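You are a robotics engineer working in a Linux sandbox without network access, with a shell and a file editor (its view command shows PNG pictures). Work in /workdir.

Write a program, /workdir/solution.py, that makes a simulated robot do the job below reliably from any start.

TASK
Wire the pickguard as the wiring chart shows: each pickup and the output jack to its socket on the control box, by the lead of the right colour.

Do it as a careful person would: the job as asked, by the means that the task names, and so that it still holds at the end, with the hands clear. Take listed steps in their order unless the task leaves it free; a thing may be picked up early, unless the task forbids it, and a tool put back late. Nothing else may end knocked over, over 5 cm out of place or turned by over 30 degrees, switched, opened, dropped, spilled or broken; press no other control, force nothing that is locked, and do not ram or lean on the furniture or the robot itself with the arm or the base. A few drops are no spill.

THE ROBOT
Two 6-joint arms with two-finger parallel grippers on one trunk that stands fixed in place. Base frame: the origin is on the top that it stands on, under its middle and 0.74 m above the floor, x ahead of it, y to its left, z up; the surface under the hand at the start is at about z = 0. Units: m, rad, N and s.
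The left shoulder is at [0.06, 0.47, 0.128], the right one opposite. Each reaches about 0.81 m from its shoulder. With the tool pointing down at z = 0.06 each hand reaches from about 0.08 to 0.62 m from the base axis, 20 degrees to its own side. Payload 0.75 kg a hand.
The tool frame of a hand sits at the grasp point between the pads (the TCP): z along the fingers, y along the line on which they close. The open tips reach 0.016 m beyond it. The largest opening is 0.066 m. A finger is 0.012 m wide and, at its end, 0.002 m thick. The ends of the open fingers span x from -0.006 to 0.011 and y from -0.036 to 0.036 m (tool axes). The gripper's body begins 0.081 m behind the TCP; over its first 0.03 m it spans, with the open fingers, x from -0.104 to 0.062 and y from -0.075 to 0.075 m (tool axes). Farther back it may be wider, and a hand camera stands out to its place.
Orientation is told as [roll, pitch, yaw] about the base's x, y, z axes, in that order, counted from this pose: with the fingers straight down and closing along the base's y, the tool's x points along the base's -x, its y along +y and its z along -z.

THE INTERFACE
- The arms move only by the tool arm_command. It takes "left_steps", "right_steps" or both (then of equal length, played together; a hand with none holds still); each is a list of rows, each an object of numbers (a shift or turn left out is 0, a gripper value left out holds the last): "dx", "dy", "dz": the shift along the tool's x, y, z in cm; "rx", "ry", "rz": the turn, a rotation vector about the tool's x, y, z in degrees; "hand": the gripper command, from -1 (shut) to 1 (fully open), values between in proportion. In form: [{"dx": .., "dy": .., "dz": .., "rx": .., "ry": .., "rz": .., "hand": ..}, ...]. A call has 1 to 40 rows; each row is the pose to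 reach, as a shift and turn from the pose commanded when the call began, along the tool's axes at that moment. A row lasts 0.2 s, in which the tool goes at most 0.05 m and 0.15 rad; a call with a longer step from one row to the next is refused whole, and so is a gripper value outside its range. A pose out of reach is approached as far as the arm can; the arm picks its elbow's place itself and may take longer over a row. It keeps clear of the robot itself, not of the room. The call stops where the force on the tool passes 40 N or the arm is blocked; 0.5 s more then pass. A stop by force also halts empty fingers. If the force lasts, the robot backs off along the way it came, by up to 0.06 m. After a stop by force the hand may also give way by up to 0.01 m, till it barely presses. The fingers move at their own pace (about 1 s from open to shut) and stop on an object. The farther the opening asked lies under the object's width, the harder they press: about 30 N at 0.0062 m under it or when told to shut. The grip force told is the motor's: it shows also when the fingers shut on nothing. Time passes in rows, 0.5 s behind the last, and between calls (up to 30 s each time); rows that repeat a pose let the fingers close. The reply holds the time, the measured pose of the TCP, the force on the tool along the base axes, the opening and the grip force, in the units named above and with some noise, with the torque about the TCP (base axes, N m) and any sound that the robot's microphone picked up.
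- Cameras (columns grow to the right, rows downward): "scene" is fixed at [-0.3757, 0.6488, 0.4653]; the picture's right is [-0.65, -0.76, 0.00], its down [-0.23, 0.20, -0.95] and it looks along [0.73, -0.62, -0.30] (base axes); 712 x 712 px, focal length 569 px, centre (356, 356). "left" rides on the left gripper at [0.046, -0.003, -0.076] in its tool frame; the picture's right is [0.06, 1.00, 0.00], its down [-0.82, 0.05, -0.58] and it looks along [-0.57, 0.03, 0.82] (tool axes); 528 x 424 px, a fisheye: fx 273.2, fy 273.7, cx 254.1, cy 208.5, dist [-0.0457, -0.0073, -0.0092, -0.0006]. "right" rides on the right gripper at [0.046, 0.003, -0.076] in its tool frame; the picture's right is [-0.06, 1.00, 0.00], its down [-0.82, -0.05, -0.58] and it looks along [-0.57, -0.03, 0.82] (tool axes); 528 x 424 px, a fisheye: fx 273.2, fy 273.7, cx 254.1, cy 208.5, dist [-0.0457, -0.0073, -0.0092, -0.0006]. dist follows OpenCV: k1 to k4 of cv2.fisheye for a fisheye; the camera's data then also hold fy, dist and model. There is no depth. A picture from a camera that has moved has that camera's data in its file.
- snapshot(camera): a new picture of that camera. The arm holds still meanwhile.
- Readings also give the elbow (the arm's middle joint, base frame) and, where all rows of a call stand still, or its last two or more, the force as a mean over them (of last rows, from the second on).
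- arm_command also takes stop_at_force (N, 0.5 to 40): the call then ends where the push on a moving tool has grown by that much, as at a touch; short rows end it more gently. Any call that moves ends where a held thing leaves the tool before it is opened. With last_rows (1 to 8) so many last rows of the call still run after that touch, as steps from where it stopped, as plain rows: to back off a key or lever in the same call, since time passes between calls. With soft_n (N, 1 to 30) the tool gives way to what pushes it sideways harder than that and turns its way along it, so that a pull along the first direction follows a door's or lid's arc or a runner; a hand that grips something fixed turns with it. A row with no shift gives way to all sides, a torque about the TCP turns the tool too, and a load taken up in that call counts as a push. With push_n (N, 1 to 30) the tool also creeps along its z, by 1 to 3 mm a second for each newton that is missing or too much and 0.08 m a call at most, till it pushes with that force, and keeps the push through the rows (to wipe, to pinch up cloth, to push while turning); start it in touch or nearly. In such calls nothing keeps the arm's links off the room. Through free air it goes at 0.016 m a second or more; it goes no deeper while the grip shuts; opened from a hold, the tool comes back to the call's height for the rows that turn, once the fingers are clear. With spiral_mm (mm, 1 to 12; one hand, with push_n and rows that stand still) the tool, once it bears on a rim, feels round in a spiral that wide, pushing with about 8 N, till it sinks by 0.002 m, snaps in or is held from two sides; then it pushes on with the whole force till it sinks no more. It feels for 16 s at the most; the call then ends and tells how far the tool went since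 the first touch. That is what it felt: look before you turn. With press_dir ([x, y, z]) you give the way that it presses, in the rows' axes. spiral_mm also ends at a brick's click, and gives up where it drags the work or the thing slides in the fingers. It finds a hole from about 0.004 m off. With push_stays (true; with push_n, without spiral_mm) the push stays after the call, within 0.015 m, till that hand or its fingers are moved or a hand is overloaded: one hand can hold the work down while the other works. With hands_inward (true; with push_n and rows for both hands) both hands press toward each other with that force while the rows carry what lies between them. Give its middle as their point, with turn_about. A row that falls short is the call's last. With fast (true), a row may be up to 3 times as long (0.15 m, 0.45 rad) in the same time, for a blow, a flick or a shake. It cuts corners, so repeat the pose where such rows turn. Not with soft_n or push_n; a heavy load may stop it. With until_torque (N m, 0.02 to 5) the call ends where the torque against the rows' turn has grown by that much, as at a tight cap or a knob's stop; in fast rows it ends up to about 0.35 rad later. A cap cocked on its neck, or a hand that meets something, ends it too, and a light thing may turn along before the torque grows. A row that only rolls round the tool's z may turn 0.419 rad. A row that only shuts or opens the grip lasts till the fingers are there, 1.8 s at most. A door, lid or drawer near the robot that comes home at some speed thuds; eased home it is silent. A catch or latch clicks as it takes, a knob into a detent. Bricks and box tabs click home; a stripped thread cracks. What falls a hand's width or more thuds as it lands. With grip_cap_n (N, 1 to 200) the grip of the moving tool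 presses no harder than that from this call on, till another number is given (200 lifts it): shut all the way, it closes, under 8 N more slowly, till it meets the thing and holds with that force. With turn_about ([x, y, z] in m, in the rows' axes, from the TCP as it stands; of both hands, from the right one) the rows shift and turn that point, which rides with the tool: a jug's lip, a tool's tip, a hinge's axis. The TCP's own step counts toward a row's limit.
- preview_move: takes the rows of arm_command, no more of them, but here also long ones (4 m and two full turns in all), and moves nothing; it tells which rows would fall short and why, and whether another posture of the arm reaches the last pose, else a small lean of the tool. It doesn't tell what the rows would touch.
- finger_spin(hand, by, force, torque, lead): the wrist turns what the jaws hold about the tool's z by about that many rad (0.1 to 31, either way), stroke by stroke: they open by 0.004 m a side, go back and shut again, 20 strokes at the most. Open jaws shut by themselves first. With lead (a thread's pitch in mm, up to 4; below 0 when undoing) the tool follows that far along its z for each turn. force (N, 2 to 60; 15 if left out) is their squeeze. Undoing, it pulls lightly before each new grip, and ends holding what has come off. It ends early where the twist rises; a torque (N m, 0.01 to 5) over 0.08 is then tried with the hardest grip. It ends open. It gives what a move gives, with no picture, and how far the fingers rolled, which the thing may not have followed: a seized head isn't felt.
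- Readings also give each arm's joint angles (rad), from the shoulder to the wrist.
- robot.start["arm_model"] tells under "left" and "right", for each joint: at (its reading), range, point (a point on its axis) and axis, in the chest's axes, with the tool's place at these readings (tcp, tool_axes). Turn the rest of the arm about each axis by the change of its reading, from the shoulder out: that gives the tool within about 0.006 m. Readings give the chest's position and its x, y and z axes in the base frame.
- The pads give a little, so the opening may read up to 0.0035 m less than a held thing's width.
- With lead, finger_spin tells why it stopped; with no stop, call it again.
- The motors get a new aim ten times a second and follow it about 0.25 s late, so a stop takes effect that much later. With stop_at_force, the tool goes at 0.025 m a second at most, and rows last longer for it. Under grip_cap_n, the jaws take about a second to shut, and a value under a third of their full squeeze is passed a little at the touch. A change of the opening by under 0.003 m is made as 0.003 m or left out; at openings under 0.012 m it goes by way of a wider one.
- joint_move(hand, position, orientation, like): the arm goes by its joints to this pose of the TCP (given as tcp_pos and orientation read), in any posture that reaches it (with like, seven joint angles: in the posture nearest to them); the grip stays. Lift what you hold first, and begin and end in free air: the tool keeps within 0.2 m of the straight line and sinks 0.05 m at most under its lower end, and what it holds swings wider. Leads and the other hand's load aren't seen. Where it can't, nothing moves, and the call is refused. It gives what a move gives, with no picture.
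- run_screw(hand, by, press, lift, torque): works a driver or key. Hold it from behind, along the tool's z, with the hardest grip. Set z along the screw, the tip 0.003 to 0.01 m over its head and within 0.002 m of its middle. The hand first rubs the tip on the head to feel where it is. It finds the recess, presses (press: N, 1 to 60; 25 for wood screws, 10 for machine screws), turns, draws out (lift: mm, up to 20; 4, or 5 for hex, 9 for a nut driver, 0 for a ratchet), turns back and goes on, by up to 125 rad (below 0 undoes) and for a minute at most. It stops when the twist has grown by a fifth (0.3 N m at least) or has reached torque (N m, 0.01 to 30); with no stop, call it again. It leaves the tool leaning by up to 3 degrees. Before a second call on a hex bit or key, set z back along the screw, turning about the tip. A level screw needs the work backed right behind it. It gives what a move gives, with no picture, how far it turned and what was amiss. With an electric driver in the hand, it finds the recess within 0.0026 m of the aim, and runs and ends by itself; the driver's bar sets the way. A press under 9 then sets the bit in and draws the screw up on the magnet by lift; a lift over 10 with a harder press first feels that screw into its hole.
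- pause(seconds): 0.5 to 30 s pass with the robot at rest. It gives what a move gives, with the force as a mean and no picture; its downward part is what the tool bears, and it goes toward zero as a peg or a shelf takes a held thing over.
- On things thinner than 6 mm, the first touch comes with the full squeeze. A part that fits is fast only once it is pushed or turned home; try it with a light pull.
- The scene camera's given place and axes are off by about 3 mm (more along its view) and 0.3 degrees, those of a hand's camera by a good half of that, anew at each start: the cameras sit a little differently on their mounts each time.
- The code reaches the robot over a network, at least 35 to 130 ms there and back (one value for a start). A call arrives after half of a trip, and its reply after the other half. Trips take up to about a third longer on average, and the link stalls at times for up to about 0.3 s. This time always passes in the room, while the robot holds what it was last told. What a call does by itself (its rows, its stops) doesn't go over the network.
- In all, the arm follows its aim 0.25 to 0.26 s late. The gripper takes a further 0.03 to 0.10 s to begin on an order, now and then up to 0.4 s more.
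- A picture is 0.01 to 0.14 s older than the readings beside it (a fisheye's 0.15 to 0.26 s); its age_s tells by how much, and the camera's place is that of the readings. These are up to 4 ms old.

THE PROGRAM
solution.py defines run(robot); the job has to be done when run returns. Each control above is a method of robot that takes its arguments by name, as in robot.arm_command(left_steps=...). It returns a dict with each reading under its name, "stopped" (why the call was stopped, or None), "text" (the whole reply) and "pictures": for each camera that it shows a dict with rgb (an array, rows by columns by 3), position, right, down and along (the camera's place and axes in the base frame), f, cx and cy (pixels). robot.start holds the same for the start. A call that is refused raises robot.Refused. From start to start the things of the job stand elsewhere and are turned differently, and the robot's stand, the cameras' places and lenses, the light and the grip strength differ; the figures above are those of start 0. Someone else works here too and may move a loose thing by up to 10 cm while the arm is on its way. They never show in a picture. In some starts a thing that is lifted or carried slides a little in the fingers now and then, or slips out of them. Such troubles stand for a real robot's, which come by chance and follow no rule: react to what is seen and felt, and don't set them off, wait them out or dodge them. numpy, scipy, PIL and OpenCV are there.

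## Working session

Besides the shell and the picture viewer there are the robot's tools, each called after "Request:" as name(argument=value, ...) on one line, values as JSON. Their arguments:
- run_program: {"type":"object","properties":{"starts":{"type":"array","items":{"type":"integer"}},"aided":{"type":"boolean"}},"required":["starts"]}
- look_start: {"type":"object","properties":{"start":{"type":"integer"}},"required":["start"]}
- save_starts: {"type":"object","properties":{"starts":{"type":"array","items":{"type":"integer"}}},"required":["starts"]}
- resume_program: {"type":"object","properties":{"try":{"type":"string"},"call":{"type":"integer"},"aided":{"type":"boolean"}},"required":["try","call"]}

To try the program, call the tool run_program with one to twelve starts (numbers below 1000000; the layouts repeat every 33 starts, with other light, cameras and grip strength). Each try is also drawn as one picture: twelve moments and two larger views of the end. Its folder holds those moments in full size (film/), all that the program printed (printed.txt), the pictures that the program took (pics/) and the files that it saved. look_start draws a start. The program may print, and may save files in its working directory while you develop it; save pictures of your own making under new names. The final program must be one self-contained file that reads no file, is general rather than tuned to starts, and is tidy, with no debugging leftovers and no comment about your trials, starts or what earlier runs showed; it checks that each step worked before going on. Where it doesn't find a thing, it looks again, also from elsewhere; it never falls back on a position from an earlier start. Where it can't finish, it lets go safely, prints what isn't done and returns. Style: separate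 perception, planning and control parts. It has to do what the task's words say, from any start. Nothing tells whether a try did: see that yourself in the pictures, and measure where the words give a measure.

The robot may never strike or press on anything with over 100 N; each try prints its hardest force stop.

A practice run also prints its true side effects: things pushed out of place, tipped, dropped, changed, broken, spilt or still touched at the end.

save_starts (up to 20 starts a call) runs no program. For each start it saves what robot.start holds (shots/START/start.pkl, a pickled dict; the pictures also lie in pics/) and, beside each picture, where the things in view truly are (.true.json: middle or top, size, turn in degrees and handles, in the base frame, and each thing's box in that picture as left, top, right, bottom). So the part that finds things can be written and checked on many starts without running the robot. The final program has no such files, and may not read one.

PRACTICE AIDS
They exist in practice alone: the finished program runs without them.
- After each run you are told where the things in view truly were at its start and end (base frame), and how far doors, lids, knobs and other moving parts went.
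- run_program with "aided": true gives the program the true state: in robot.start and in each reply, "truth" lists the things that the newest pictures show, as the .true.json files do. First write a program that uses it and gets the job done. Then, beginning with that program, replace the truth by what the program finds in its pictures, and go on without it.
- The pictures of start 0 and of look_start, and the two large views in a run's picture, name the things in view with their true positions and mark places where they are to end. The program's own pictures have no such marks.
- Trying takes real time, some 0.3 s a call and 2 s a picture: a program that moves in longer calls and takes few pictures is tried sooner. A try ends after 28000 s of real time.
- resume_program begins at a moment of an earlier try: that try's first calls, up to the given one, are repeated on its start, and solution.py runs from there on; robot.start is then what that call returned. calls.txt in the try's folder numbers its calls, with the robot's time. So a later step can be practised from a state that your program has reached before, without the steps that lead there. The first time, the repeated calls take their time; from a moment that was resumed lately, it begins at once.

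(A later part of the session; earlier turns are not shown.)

```bash
cd /workdir && ls && wc -l src/*.py && cat build.py
```

```text
ba.pkl
ba.py
ba2.pkl
ba2.py
build.py
chk.py
cont.py
dev.py
dv.py
exp1.py
exp2.py
exp3.py
exp4.py
exp5.py
explore_lib.py
fr.py
held.pkl
kfit.py
kin.py
kp.py
kp2.py
lay.py
lib.py
lint.py
mk.py
mont.py
mos.py
pics
pv.py
runs
shots
solution.py
src
src_018
src_019
st.py
st2.py
start0
sv0.pkl
sv3.pkl
sv5.pkl
t1.py
t10.py
t11.py
t12.py
t13.py
t14.py
t15.py
t16.py
t17.py
t18.py
t19.py
t2.py
t20.py
t3.py
t4.py
t5.py
t6.py
t7.py
t8.py
t9.py
tr.sh
tries.pkl
v
x
   88 src/a_geom.py
  202 src/b_board.py
  250 src/b_plug.py
   57 src/b_qheld.py
  131 src/b_view.py
  278 src/c_plan.py
  211 src/d_arm.py
  426 src/e_task.py
 1643 total
import sys,re,glob
s=''.join(open(f).read() for f in sorted(glob.glob('/workdir/src/*.py')))
if sys.argv[1]=='final': s=re.sub(r'^ *#D .*\n','',s,flags=re.M)
else: s=re.sub(r'^( *)#D ',r'\1',s,flags=re.M)+open('/workdir/dev.py').read()+'\n'.join(sys.argv[2:])+'\n'
open('/workdir/solution.py','w').write(s); compile(s,'solution.py','exec')
```

```bash
cd /workdir && cat src/c_plan.py src/d_arm.py src/e_task.py
```

```text
# ============================================================================
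# Planning
# ============================================================================

# The wiring chart: each lead's colour and its two sockets, in the order in which they are plugged.
WIRING = {"blue": ("B", "BRIDGE"), "yellow": ("M", "MIDDLE"), "red": ("OUT", "JACK"), "white": ("N", "NECK")}
CORD_LENGTH = {"blue": 0.235, "yellow": 0.295, "red": 0.20, "white": 0.335}
# The span of y before the board in which a cord can swing without leaving the bench or meeting other work.
OPEN_SPAN = (-0.19, 0.22)

GRIP_DEPTH = 0.0102     # from the TCP down to the axis of a plug that is taken with the finger tips on the table
EYE = np.array([-0.046, 0.0, 0.076])     # about where a hand has its camera, in the hand frame
ARM_LENGTH, HAND_LENGTH = 0.596, 0.2     # shoulder to wrist with the elbow still bent; wrist to TCP
REACH = 0.58                             # from the shoulder, with the fingers down on the table
WRIST_TURN = 2.8                         # of the hand, either way from the direction of the arm
TRAVEL_HEIGHT, CARRY_HEIGHT = 0.10, 0.08
PARKED = {"right": (0.28, -0.45, 0.22), "left": (0.28, 0.40, 0.22)}

# Hand poses from which the bench is searched for the board, and for leads.
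BOARD_SEARCH = [(0.36, -0.19, 0.20), (0.30, -0.22, 0.24), (0.38, -0.28, 0.22), (0.33, -0.12, 0.22)]
LOOKOUTS = ([("right", place, 0.0) for place in
             [(0.25, -0.45), (0.39, -0.47), (0.20, -0.28), (0.31, -0.28), (0.18, -0.10), (0.30, -0.10), (0.24, 0.03)]]
            + [("left", place, 0.0) for place in [(0.19, 0.14), (0.30, 0.14), (0.41, 0.15), (0.50, 0.22)]]
            + [("right", place, 1.5) for place in [(0.25, -0.38), (0.25, -0.20), (0.25, -0.03), (0.37, -0.35)]]
            + [("right", place, -1.2) for place in [(0.20, -0.32), (0.36, -0.20), (0.33, -0.05), (0.48, -0.46)]])
LOOKOUT_HEIGHT, LOOKOUT_PITCH = 0.16, 0.3

# Hand poses in the board frame, varied enough to tell the joints' offsets from the camera's.
SURVEY_POSES = {
    "right": [((-0.03, -0.17, 0.11), (0, 0.15, 0)), ((-0.06, -0.20, 0.09), (0, -0.3, 0.3)),
              ((-0.05, -0.05, 0.10), (0, -0.2, 0)), ((-0.14, 0.0, 0.11), (0, -0.1, 0.2)),
              ((-0.04, 0.11, 0.10), (0, 0.1, 0)), ((0.0, 0.08, 0.14), (0, 0, -1.2)),
              ((-0.02, 0.0, 0.16), (0.35, 0.3, 0)), ((0.02, -0.08, 0.14), (0, 0, 1.3)),
              ((-0.05, -0.10, 0.13), (0, 0.45, 0.6)), ((0.0, 0.0, 0.17), (0, 0.1, 2.6))],
    "left": [((-0.05, 0.22, 0.14), (0, -0.1, -0.8)), ((-0.06, 0.19, 0.11), (0, -0.25, 0)),
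             ((-0.16, 0.20, 0.11), (0, -0.2, -0.4)), ((-0.08, 0.21, 0.11), (-0.35, 0.2, 0.2)),
             ((0.0, 0.25, 0.12), (0, -0.1, -1.57)), ((0.04, 0.25, 0.15), (0.2, 0, -2.3)),
             ((-0.14, 0.30, 0.13), (0, -0.45, -0.9))]}


def socket_views(board, socket):
    """Hand poses that show a socket, as (side, position, angles): from above, and aslant to get out of glare."""
    for side, sideways, pitch, yaw in (("right", 0.0, 0.1, 0.0), ("right", -0.12, -0.3, 1.5), ("right", 0.0, 0.1, -1.3),
                                       ("right", 0.12, 0.1, -1.57), ("left", 0.12, -0.3, -1.5)):
        angles = (0, pitch, board.pose[2] + yaw)
        yield side, board.to_base([-0.01, SOCKETS[socket] + sideways, 0.18]) - hand_axes(angles) @ EYE, angles


def bearing(hand, position):
    """Direction and distance of a place from a hand's shoulder."""
    x, y = position[:2] - hand.chain.points[0, :2]
    return np.arctan2(y, x), np.hypot(x, y)


def lifted(hand, position, angles, height):
    """The pose at a height above a position, drawn toward the shoulder where it would be out of reach."""
    place = np.r_[position[:2], height]
    wrist = place + HAND_LENGTH * hand_axes(angles)[:, 2] - hand.chain.points[1]
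    excess = np.hypot(*wrist[:2]) - np.sqrt(ARM_LENGTH ** 2 - wrist[2] ** 2)
    return place - max(excess, 0) * unit(wrist * [1, 1, 0]), angles


def lookouts_near(place):
    """The lookouts as (side, position, angles), those that see a place best first."""
    def cost(lookout):
        _, position, yaw = lookout
        return np.linalg.norm(position - 0.04 * heading(yaw)[:2] - place[:2]) + 0.08 * (yaw != 0)

    return [(side, (*position, LOOKOUT_HEIGHT), (0, LOOKOUT_PITCH, yaw))
            for side, position, yaw in sorted(LOOKOUTS, key=cost)]


class Grasp:
    """A way to take a plug: by which arm, which way round, and with what lean of the hand."""

    def __init__(self, side, plug, backwards, lean, yaw):
        self.side, self.plug, self.backwards, self.lean, self.yaw = side, plug, backwards, lean, yaw
        self.along, self.opening = 0.0, 0.022
        self.cost, self.blocked, self.places = 0.0, 0.0, []

    @property
    def ready_to_insert(self):
        return self.side == "right" and not self.backwards and self.lean == 0

    @property
    def angles(self):
        yaw = self.yaw + wrap(self.plug.yaw + np.pi * self.backwards - self.yaw)
        return np.array([0.0, np.clip(self.plug.pitch, -0.6, 0.6) * (-1) ** self.backwards + self.lean, yaw])

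    @property
    def position(self):
        return self.holding_at(self.plug.at(self.along), self.angles)

    def holding_at(self, centre, angles):
        """Where the hand is when it has the plug at a place."""
        return centre + hand_axes(angles)[:, 2] * (GRIP_DEPTH + 0.006 * abs(self.lean))

    def repeats(self, other):
        return ((self.side, self.backwards, self.lean) == (other.side, other.backwards, other.lean)
                and np.linalg.norm(self.plug.centre - other.plug.centre) < 0.01)

    def swept_points(self):
        """Points on the ground that the finger tips pass as they shut."""
        local = [(x, side * y, -0.014) for x in np.arange(-0.011, 0.005, 0.0015)
                 for side in (-1, 1) for y in np.arange(0.0075, self.opening / 2 + 0.005, 0.0015)]
        return self.position + np.array(local) @ hand_axes(self.angles).T

    def meets_board(self, board):
        """Whether the open fingers would come down on the board or on what stands on it."""
        section = [(0.0, 0.0), (0.004, 0.0), (0.007, 0.010), (0.013, 0.026), (0.024, 0.05)]
        local = [(x, side * (self.opening / 2 + out), up - 0.016)
                 for x in (-0.010, -0.004, 0.003) for side in (-1, 1) for out, up in section]
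        points = self.position + np.array(local) @ hand_axes(self.angles).T
        ground = ground_height(board, points)
        return np.any((ground > 0) & (ground - points[:, 2] > 0.003))

    def fit_fingers(self, sighting, board):
        """Choose the place along the plug and the opening that keep the fingers clearest of cords and board."""
        choices = []
        for self.along, self.opening in itertools.product((0.0, 0.002, -0.002, 0.004), (0.022, 0.017)):
            blocked = sighting.clutter(self.swept_points()) + self.meets_board(board)
            choices.append((blocked + 2 * abs(self.along) - 2 * self.opening, blocked, self.along, self.opening))
        _, self.blocked, self.along, self.opening = min(choices)


def grasps_of(hands, plug, leans):
    """The grasps on a plug that the arms' reach and the wrists allow."""
    for (side, hand), backwards, lean in itertools.product(hands.items(), (False, True), leans):
        direction, distance = bearing(hand, plug.centre)
        twist = wrap(plug.yaw + np.pi * backwards - direction)
        if distance < REACH and abs(twist) < WRIST_TURN:
            yield Grasp(side, plug, backwards, lean, direction + twist)


class LeadPlanner:
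    """Plans how to move one lead without winding up its cord or sweeping things away with it."""

    def __init__(self, hands, board, colour, filled, others):
        self.hands, self.board, self.colour, self.others = hands, board, colour, others
        first, second = WIRING[colour]
        self.anchor = first if first in filled else second if second in filled else None
        self.socket = second if self.anchor == first else first

    def from_anchor(self, place):
        """The way from where the cord leaves its plugged end to a place, in the board frame."""
        return self.board.to_local(place)[:2] - (-0.04, SOCKETS[self.anchor])

    def strain(self, place, slack):
        """How much farther a place is from the lead's plugged end than a length of cord reaches with ease."""
        return 0.0 if self.anchor is None else max(np.linalg.norm(self.from_anchor(place)) - 0.75 * slack, 0.0)

    def easy_turn(self, plug, partner):
        """The turn that points a plug at the sockets and unwinds its cord."""
        pin = wrap(plug.yaw - self.board.pose[2])
        if self.anchor is not None:
            x, y = self.from_anchor(plug.centre)
            chord = np.arctan2(y, x) % (2 * np.pi)
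            return 2 * np.pi * (SOCKETS[self.socket] < SOCKETS[self.anchor]) - chord - wrap(pin - chord)
        if partner is not None:
            sense = -np.sign(np.cross(plug.axis, partner.centre - plug.centre)[2])
            return sense * (-sense * pin % (2 * np.pi))
        return -pin

    def open_places(self):
        """Places on the table before the board, each with a cost for its distance from the socket and other plugs."""
        for x, y in itertools.product((-0.21, -0.18, -0.15, -0.12), np.linspace(*OPEN_SPAN, 15)):
            place = self.board.to_base([x, y, PLUG_RADIUS + 0.002])
            if 0.21 < bearing(self.hands["right"], place)[1] < 0.52:
                yield place, (2 * abs(y - SOCKETS[self.socket]) + 4 * abs(x + 0.175)
                              + sum(np.linalg.norm(place - other.centre) < 0.045 for other in self.others))

    def resting_places(self, grasp, easy):
        """Hand poses that lay a held plug ready for the right hand, as (cost, position, angles), the best first."""
        hand, pin, poses = self.hands[grasp.side], grasp.plug.yaw - self.board.pose[2], []
        for place, cost in self.open_places():
            direction, distance = bearing(hand, place)
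            cost += np.linalg.norm(place - grasp.plug.centre) + 50 * self.strain(place, CORD_LENGTH[self.colour])
            cost += 50 * max(distance - 0.55, 0)
            for rest in np.radians([-60, -30, 0, 30, 60, 90, 120]):
                # The cord may turn the plug back a good way, and the right hand must still be able to take it.
                awkward = max(abs(rest - bearing(self.hands["right"], place)[0]) - 1.5, 0)
                twist = wrap(grasp.yaw + rest - pin - direction)
                if abs(twist) < WRIST_TURN - 0.1:
                    angles = np.array([0.0, grasp.lean, direction + twist])
                    turning = turn_cost(angles[2] - grasp.yaw - rest, easy) + 0.1 * abs(rest) + 0.5 * awkward
                    poses.append((cost + turning, grasp.holding_at(place, angles), angles))
        return sorted(poses, key=lambda pose: pose[0])

    def plug_grasps(self, plugs, tried):
        """All ways to take one of the plugs: the most direct first, those tried before late."""
        options, middle = [], self.board.to_base([-0.2, np.mean(OPEN_SPAN), 0])
        for plug in plugs:
            partner = next((other for other in plugs if other is not plug and plug.axis @ other.axis > 0.5
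                            and np.linalg.norm(other.centre - plug.centre) < 0.08), None)
            easy = self.easy_turn(plug, partner)
            # A plug's cord swings toward its partner as it turns; that side should be the open bench.
            swing = 0.0 if partner is None else unit(partner.centre - plug.centre) @ unit(middle - plug.centre)
            for grasp in grasps_of(self.hands, plug, (0, 0.4, -0.4)):
                grasp.places = self.resting_places(grasp, easy)
                distance = bearing(self.hands[grasp.side], plug.centre)[1]
                grasp.cost = (turn_cost(self.board.pose[2] - grasp.yaw, easy) if grasp.ready_to_insert
                              else 2 + grasp.places[0][0])
                grasp.cost += (2 * abs(grasp.lean) + 4 * (plug.score < 0.7) - plug.score - 0.7 * swing
                               + 5 * max(0.22 - distance, distance - 0.5, 0)
                               + 1.5 * sum(grasp.repeats(other) for other in tried))
                options.append(grasp)
        return sorted(options, key=lambda grasp: grasp.cost)

    def cord_grasps(self, cords, stuck, tried):
        """Ways to take the cord near a stuck plug and pull it into the open, the best first."""
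        options = []
        for cord in cords:
            tail = np.linalg.norm(cord.centre - stuck)
            for grasp in grasps_of(self.hands, cord, (0,)):
                hand, slack = self.hands[grasp.side], CORD_LENGTH[self.colour] - tail
                grasp.places = sorted(
                    ((10 * abs(np.linalg.norm(place - cord.centre) - 0.07) + 6 * self.board.to_local(place)[0]
                      + 50 * max(self.strain(place, slack) - self.strain(cord.centre, slack), 0)
                      + 50 * max(bearing(hand, place)[1] - 0.55, 0), place + 0.02 * UP, grasp.angles)
                     for place, _ in self.open_places()), key=lambda pose: pose[0])
                grasp.cost = (10 * tail + grasp.places[0][0] + 0.3 * (grasp.side == "left")
                              + 0.2 * abs(grasp.yaw - bearing(hand, cord.centre)[0])
                              + sum(grasp.repeats(other) for other in tried))
                if tail > 0.03 and not grasp.meets_board(self.board):
                    options.append(grasp)
        return sorted(options, key=lambda grasp: grasp.cost)


def turn_cost(angle, easy):
    """The cost of turning a plug by an angle: high if that is the other way round than the easy turn."""
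    return abs(angle) * (0.1 if abs(angle - easy) < np.pi else 2.0)


def sliding_pose(board, position, angles, plug):
    """Where a held plug is drawn before it is lifted, so that its cord leaves the other work alone; or None."""
    x, y, _ = plug.axis @ board.axes
    way = board.axes @ unit(np.array([x, min(y, 0.0), 0.0]))
    lane = position + np.outer(np.linspace(0, 0.08, 9), way)[:, None] + np.outer((-0.02, 0.02), np.cross(UP, way))
    if board.to_local(position)[1] < OPEN_SPAN[1] or x > -0.5 or ground_height(board, lane).max() > BOARD_TOP:
        return None
    return position + 0.05 * way, angles


def turning_pose(hand, board, position, angles):
    """Where a held plug goes, turned as little as can be, before it may be turned; None if it may be turned at once."""
    x, y, _ = board.to_local(position)
    if OPEN_SPAN[0] < y < OPEN_SPAN[1]:
        return None
    place = board.to_base([min(x, -0.13), np.clip(y, *OPEN_SPAN), CARRY_HEIGHT])
    direction = bearing(hand, place)[0]
    return place, np.array([0.0, angles[1], direction + np.clip(angles[2] - direction, -2.7, 2.7)])


class Line:
    """The line along which a held plug goes into a socket, aimed so far left of and above the hole."""

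    def __init__(self, board, socket, held, aim=(0, 0)):
< truncated lines 260-611 >
...ideways) for sideways in (0.045, -0.045, 0.0)]
        sightings = [self.sighting(view, colour) for view in views if view is not None]
        if not sightings:
            return None
        starts = [plug for plug in find_plugs(sightings[-1], self.board)
                  if np.linalg.norm(plug.centre - grasp.plug.centre) < 0.025]
        plug = max((fit_plug(sightings, start) for start in starts[:1] + [grasp.plug]), key=lambda plug: plug.score)
        #D note('inspect', len(sightings), show(plug), truth(colour, plug))
        if plug.score < 0.6 or abs(wrap(plug.yaw - grasp.plug.yaw)) > 0.6:
            return None
        return settled(plug, self.board), sightings[-1]

    def gap_at(self, socket, colour):
        """Look at a socket: how far its plug is from home, or None if it has none."""
        clearness, gap = 0.0, None
        for pose in socket_views(self.board, socket):
            view = self.view_from(*pose)
            if view is not None:
                clearness, gap = max((clearness, gap), measure_gap(view, colour, self.board, socket),
                                     key=lambda result: result[0])
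            if clearness > 0.75:
                break
        if clearness < 0.45:
            self.filled.discard(socket)
            return None
        self.filled.add(socket)
        return gap

    # ---- taking and laying down

    def planner(self, colour):
        others = [plug for plugs in self.seen.values() for plug in plugs]
        return LeadPlanner(self.hands, self.board, colour, self.filled, others)

    def approach(self, grasp):
        """The way to a grasp; None if there is none."""
        arm, position, angles = self.use(grasp.side), grasp.position, grasp.angles
        above = position + 0.05 * hand_axes(angles)[:, 2]
        margin = 0.008 * heading(bearing(arm.hand, above)[0]) + 0.003 * UP
        return arm.route(*lifted(arm.hand, above, angles, above[2]), (position, angles), (position - margin, angles))

    def choose_grasp(self, colour):
        """The best grasp on a loose plug of a lead, after a close look; None if there is none."""
        plugs, inspected, best = self.search(colour), {}, None
        for grasp in self.planner(colour).plug_grasps(plugs, self.tried):
            if best is not None and grasp.cost > best.cost:
                break
            key = id(grasp.plug), grasp.side
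            if inspected.get(key, True) is None or self.approach(grasp) is None:
                continue
            if key not in inspected:
                inspected[key] = self.inspect(grasp, colour)
            if inspected[key] is not None:
                grasp.plug, sighting = inspected[key]
                grasp.fit_fingers(sighting, self.board)
                #D note('grasp', grasp.side, grasp.backwards, grasp.lean, grasp.angles, grasp.along, grasp.opening, 'cost %.2f blocked %.2f' % (grasp.cost, grasp.blocked))
                grasp.cost += 15 * max(grasp.blocked - 0.03, 0)
                if grasp.blocked < 1 and (best is None or grasp.cost < best.cost):
                    best = grasp
        return best

    def pick(self, grasp, widths):
        """Carry out a grasp and lift what the fingers got; gives the plug in the hand frame, or None."""
        self.tried.append(grasp)
        arm, angles, position, stations = self.arms[grasp.side], grasp.angles, grasp.position, self.approach(grasp)
        if stations is None:
            return None
        up, level = hand_axes(angles)[:, 2], grasp.plug.pitch == 0
        arm.move(*stations, opening=grasp.opening)
        arm.touch_down(position, angles, 0.005 if level else 0.0)
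        x, _, z = (grasp.plug.centre - arm.position) @ hand_axes(arm.angles)
        if level and z > -GRIP_DEPTH - 0.0025:
            z = -GRIP_DEPTH
        held = Plug((x, 0, z), 0.0, grasp.plug.pitch - arm.angles[1])
        #D note('down', (grasp.plug.centre - arm.position) @ hand_axes(arm.angles) * 1000, arm.reply[arm.side + '_force'])
        if (arm.position - position) @ up < 0.005:
            arm.grip(0.0)
        #D note('shut', arm.width, show(held))
        start = arm.position
        if within(arm.width, widths):
            arm.play([arm.joints_for(start + 0.012 * up, angles, arm.q)])
        if (arm.position - start) @ up > 0.004 and within(arm.width, widths):
            return held
        arm.relax()
        arm.grip(grasp.opening)
        arm.draw_back()
        return None

    def carry_into_open(self, grasp):
        arm = self.arms[grasp.side]
        pose = sliding_pose(self.board, arm.position, arm.angles, grasp.plug)
        if pose is not None and arm.can_follow([pose]):
            arm.move(pose, step=0.01, tolerance=0.01)
        arm.draw_back()
        pose = turning_pose(arm.hand, self.board, arm.position, arm.angles)
        if pose is not None:
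            with contextlib.suppress(Unreachable):
                arm.go(*pose, height=CARRY_HEIGHT)

    def lay_down(self, grasp):
        """Lay what a grasp holds at the best of its places that the arm can get to; gives that place."""
        arm = self.arms[grasp.side]
        for _, position, angles in grasp.places[:60]:
            stations = arm.route(position, angles, height=CARRY_HEIGHT)
            if stations is not None:
                arm.move(*stations, tolerance=0.003)
                break
        #D note('laid', arm.position * 1000, arm.angles, arm.width)
        place = arm.position
        self.let_go(arm)
        return place

    @staticmethod
    def let_go(arm):
        arm.grip(RELEASE_OPENING)
        arm.draw_back()

    def tug(self, colour):
        """Pull a lead into the open by its cord, to free a plug that can't be taken where it lies."""
        stuck = self.last_seen(colour)
        views = [self.view_from(*lookout) for lookout in lookouts_near(stuck)[:3]]
        cords = distinct([cord for view in views if view is not None for cord in self.find(find_cords, view, colour)])
        options = filter(self.approach, self.planner(colour).cord_grasps(cords, stuck, self.tried))
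        #D note('tug', colour, stuck * 1000, len(cords))
        for grasp in itertools.islice(options, 6):
            view = self.view_over(grasp, 0.0)
            near = [] if view is None else [cord for cord in self.find(find_cords, view, colour)
                                            if np.linalg.norm(cord.centre - grasp.plug.centre) < 0.02]
            if not near:
                continue
            cord = min(near, key=lambda cord: np.linalg.norm(cord.centre - grasp.plug.centre))
            grasp.plug = Plug(cord.centre, grasp.plug.yaw + wrap(2 * (cord.yaw - grasp.plug.yaw)) / 2, 0.0)
            grasp.fit_fingers(self.sighting(view, colour), self.board)
            #D note('cord', grasp.side, show(grasp.plug), grasp.blocked)
            if grasp.blocked < 0.06 and self.pick(grasp, ON_CORD) is not None:
                self.lay_down(grasp)
                return

    # ---- plugging in

    def plug_in(self, expected, colour, socket):
        """Bring the held plug's pin into the socket and push it home; gives whether the pin went in."""
        arm, before = self.arms["right"], Line(self.board, socket, expected)
        arm.go(*before.pose(-0.035, 0.012), height=CARRY_HEIGHT)
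        for tilted, aim in AIMS:
            arm.move(before.pose(-0.035), tolerance=0.003)
            held = find_held(arm.look(), colour, expected)
            #D note('held', colour, socket, arm.width, show(expected), show(held), 'hand', arm.position * 1000, truth(colour, Plug(arm.position, 0, 0)), 'aim', aim)
            if not within(arm.width, ON_BODY):
                return False
            line = Line(self.board, socket, as_tilted(held, expected) if tilted else held, aim)
            if arm.can_follow([line.pose(-0.022), line.pose(PIN_LENGTH)]) and self.enter(arm, line):
                self.let_go(arm)
                return True
        return False

    def enter(self, arm, line):
        """Try one line, again where the arm strays from it; backs off if the pin misses. Gives whether it went in."""
        arm.play(arm.path([line.pose(-0.022)], 0.004))
        for tries_left in reversed(range(4)):
            self.glide(arm, line)
            #D note('glide', line.tip_of(arm) * 1000, 'aim (0, 0)', 'pitch %.2f' % line.angles[1])
            if tries_left and line.stray(arm) > 0.0014:
                continue
            lead = arm.aim - arm.q
            entered = self.push(arm, line, lead, (0.0, 8.0), 0.005)
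            if entered:
                line.centre_on(arm)
                self.push(arm, line, lead, (6.0, 18.0), PIN_LENGTH + 0.003, rocking=6)
            #D note('pushed', entered, line.tip_of(arm) * 1000, arm.reply.get('heard', 'NO CLICK'), LAST_FORCE)
            strayed = line.stray(arm) > HOLE_REACH
            arm.relax()
            if entered:
                return True
            arm.move((arm.position - 0.012 * line.axis, arm.angles), step=0.004, tolerance=0.01)
            if not strayed:
                break
        return False

    @staticmethod
    def glide(arm, line):
        """Bring the pin up to the socket in ever shorter steps."""
        for depth in (-0.014, -0.008):
            arm.play(arm.path([line.pose(depth)], 0.004))
        for depth in (-0.005, -0.004, -0.003, -0.002):
            arm.play([arm.joints_for(*line.pose(depth), arm.q)])
            if depth > -0.004 and line.stray(arm) < 0.0008:
                return

    @staticmethod
    def push(arm, line, lead, forces, deepest, rocking=0):
        """Push along a line, harder each time it sticks, till the plug clicks or is that deep; gives whether it did.

        A hard push bends the arm aside, and then the pin binds: it is steered back, so many times at the full force.
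        """
        force, steering = forces[0], np.zeros(2)
        for _ in range(40):
            before = line.tip_of(arm)[0]
            pressing = arm.press(*line.pose(before + 0.002), lead, line.axes @ np.r_[force, steering], line.hole)
            tip = line.tip_of(arm)
            #D global LAST_FORCE; LAST_FORCE = force; note('  push', force, steering, tip * 1000, arm.reply['right_force'], arm.width, arm.reply.get('heard', ''))
            if tip[0] > deepest or "snap" in str(arm.reply.get("heard", "")):
                return True
            if not pressing or arm.width < 0.002 or (tip[0] < 0.0015 and line.stray(arm) > HOLE_REACH):
                return False
            if tip[0] - before < 0.0007:
                rocking -= force >= forces[1]
                if rocking < 0:
                    return False
                if force >= 14:
                    steering = np.clip(steering - 2500 * tip[1:], -6, 6)
                force = min(force + 2, forces[1])
        return False

    def push_home(self, socket, gap, by_boot):
        """Take a plug that hangs in its socket anew, by its body or behind its shoulder, and push it home."""
        arm = self.use("right")
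        line = Line(self.board, socket, Plug((-BOOT_MIDDLE * by_boot, 0, -GRIP_DEPTH), 0.0, 0.0))
        depth = PIN_LENGTH - gap
        arm.go(*line.pose(depth - 0.006, 0.03), opening=RELEASE_OPENING, height=CARRY_HEIGHT)
        arm.move(line.pose(depth - 0.006), tolerance=0.002)
        for back in (0.003, 0.0):
            arm.play([arm.joints_for(*line.pose(depth - back), arm.q)])
        lead = arm.aim - arm.q
        arm.grip(0.0)
        #D note('regrip', by_boot, arm.width, line.tip_of(arm) * 1000)
        line.centre_on(arm)
        self.push(arm, line, lead, (4.0, 20.0), PIN_LENGTH + 0.004, rocking=10)
        #D note('pushed', line.tip_of(arm) * 1000, arm.reply.get('heard', 'NO CLICK'), LAST_FORCE)
        arm.relax()
        self.let_go(arm)

    # ---- the whole

    def fetch(self, socket, colour):
        """Take a loose plug, and either plug it in or lay it ready for that."""
        grasp = self.choose_grasp(colour)
        held = None if grasp is None else self.pick(grasp, ON_BODY_AND_CORD)
        if held is None:
            self.misses += 1
            if grasp is None or self.misses % 3 == 0:
                self.tug(colour)
            return
        self.misses, arm = 0, self.arms[grasp.side]
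        self.seen[colour] = [plug for plug in self.seen[colour]
                             if np.linalg.norm(plug.centre - grasp.plug.centre) > 0.02]
        self.carry_into_open(grasp)
        if grasp.ready_to_insert and within(arm.width, ON_BODY):
            self.filled.add(socket)
            with contextlib.suppress(Unreachable):
                if self.plug_in(held, colour, socket):
                    return
        place = self.lay_down(grasp) if within(arm.width, ON_BODY_AND_CORD) else arm.position
        self.seen[colour].insert(0, Plug(place, 0.0, 0.0))

    def advance(self, socket, colour, attempt):
        """Do what a socket needs next; gives whether its plug was seen to be home."""
        gap = self.gap_at(socket, colour) if socket in self.filled else None
        if gap is None:
            self.fetch(socket, colour)
        elif gap >= HOME_GAP:
            self.push_home(socket, gap, by_boot=attempt % 2 == 1)
        return gap is not None and gap < HOME_GAP

    def is_home(self, socket, colour):
        gap = self.gap_at(socket, colour)
        return gap is not None and gap < HOME_GAP

    def safely(self, step, *arguments):
        """Do a step; if an arm can't follow, leave whatever the hands hold and lift them clear."""
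        try:
            return step(*arguments)
        except (Unreachable, self.robot.Refused):
            #D import traceback; note(traceback.format_exc())
            for side in self.arms.keys() - self.parked:
                with contextlib.suppress(Unreachable, self.robot.Refused):
                    self.let_go(self.arms[side])
                with contextlib.suppress(Unreachable, self.robot.Refused):
                    self.park(side)
            return None

    def do(self):
        """Do the job; gives what is left undone."""
        if not self.safely(self.locate_board):
            return ["the pickguard was not found"]
        undone = ends = [(socket, colour) for colour, sockets in WIRING.items() for socket in sockets]
        for _ in range(ROUNDS):
            for socket, colour in undone:
                for attempt in range(ATTEMPTS):
                    if self.safely(self.advance, socket, colour, attempt):
                        break
            undone = [end for end in ends if not self.safely(self.is_home, *end)]
            if not undone:
                break
            #D break
        return [f"the {colour} plug is not home in {socket}" for socket, colour in undone]


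def run(robot):
    #D robot = spy(robot)
    job = Job(robot)
    undone = job.do()
    for side in job.arms:
        job.safely(job.park, side)
    print("Not done: " + "; ".join(undone) if undone else "All four leads are plugged in as the chart shows.")
```

```bash
cd /workdir && python3 build.py dev && cat dev.py && cat st.py t19.py
```

```text
# ---- development logging
import pickle as _pk, time as _tm
class Spy:
    def __init__(s, robot):
        s._r = robot; s.start = robot.start; s.Refused = robot.Refused; s.log = [('start', {}, robot.start)]; s.out = open('trace.txt', 'w'); s.n = 0; s.truth = []; s.t = 0
    def __getattr__(s, name):
        f = getattr(s._r, name)
        def call(**k):
            r = f(**k); s.n += 1; s.log.append((name, k, {a: b for a, b in r.items() if a != 'truth' or name == 'snapshot'})); s.t = r.get('time', s.t)
            if name == 'snapshot': s.truth = r.get('truth', [])
            if 'heard' in r and r['heard'] != 'snap': note('HEARD', r['heard'])
            return r
        return call
def spy(robot):
    global SPY; SPY = Spy(robot); return SPY
def note(*a): print('[%d]' % SPY.n, *a, file=SPY.out); SPY.out.flush()
def show(p): return '(%.1f %.1f %.1f y%.0f p%.1f s%.2f)' % (*(p.centre * 1000), np.degrees(p.yaw), np.degrees(p.pitch), p.score)
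def truth(colour, p):
    T = [t for t in SPY.truth if t['name'] == colour + ' plug']
    if not T: return ''
    t = min(T, key=lambda t: np.linalg.norm(p.centre - t['centre'])); return 'TRUE %s y%d t%d' % (np.array(t['centre']) * 1000, t['yaw'] + 90, t['tilt'])
def keep(job): _pk.dump((job.board.pose, {k: h.errors for k, h in job.hands.items()}), open('cal.pkl', 'wb'))
np.set_printoptions(precision=2, suppress=True, linewidth=250)
_run = run
def run(robot):
    try: _run(robot)
    finally: _pk.dump(SPY.log, open('log.pkl', 'wb'))
import re,sys,glob,collections
res=collections.defaultdict(list)
for pre in sys.argv[1:]:
  for f in sorted(glob.glob(f'runs/{pre}*/trace.txt')):
    out=[]; sock=None; picks=0; tugs=0; gaps=[]
    for l in open(f):
        m=re.match(r'\[(\d+)\] (\S+) (.*)',l)
        if not m: continue
        n,k,r=m.groups()
        if k=='held': sock=r.split()[1]; 
        if k=='shut': picks+=1
        if k=='tug': tugs+=1
        if k=='regrip': out.append('REGRIP')
        if k=='HEARD': out.append('<'+r+'>')
        if k=='STOP': out.append('STOP@'+n)
        if k=='Traceback': out.append('EXC@'+n)
        if k=='gap': gaps.append(float(re.findall(r'\[([-\d.]+)\]',r)[-1]))
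        if k=='pushed' and r[0] in 'TF':
            ok=r.startswith('True'); out.append(sock+('' if ok and 'snap' in r else '?' if ok else '-')); res[sock].append(ok)
    print(f.split('/')[1],'calls',n,'picks',picks,'tugs',tugs,'mingap %.2f'%min(gaps or [0]),' '.join(out))
print({k:f'{sum(v)}/{len(v)}' for k,v in res.items()})
import pickle,sys,glob,numpy as np
for pre in sys.argv[1:]:
  for f in sorted(glob.glob(f'runs/{pre}*/log.pkl')):
    L=pickle.load(open(f,'rb')); seen={}; B=pickle.load(open(f.replace('log.pkl','cal.pkl'),'rb'))[0][1]
    for i,(n,k,r) in enumerate(L):
        for t in r.get('truth',[]):
            if 'plug' in t['name'] or 'lead' in t['name']: continue
            key=(t['name'],t['centre'][1]-B>0.44 if t['name']=='finger brace' else 0)
            c=np.array(t['centre']); old=seen.get(key)
            if old is not None and (np.linalg.norm(old[0]-c)>0.0015 or abs(old[1]-t['yaw'])>1.5): print(f.split('/')[1],t['name'],'between',old[2],i,old[0],old[1],'->',c,t['yaw'])
            seen[key]=(c,t['yaw'],i)
```

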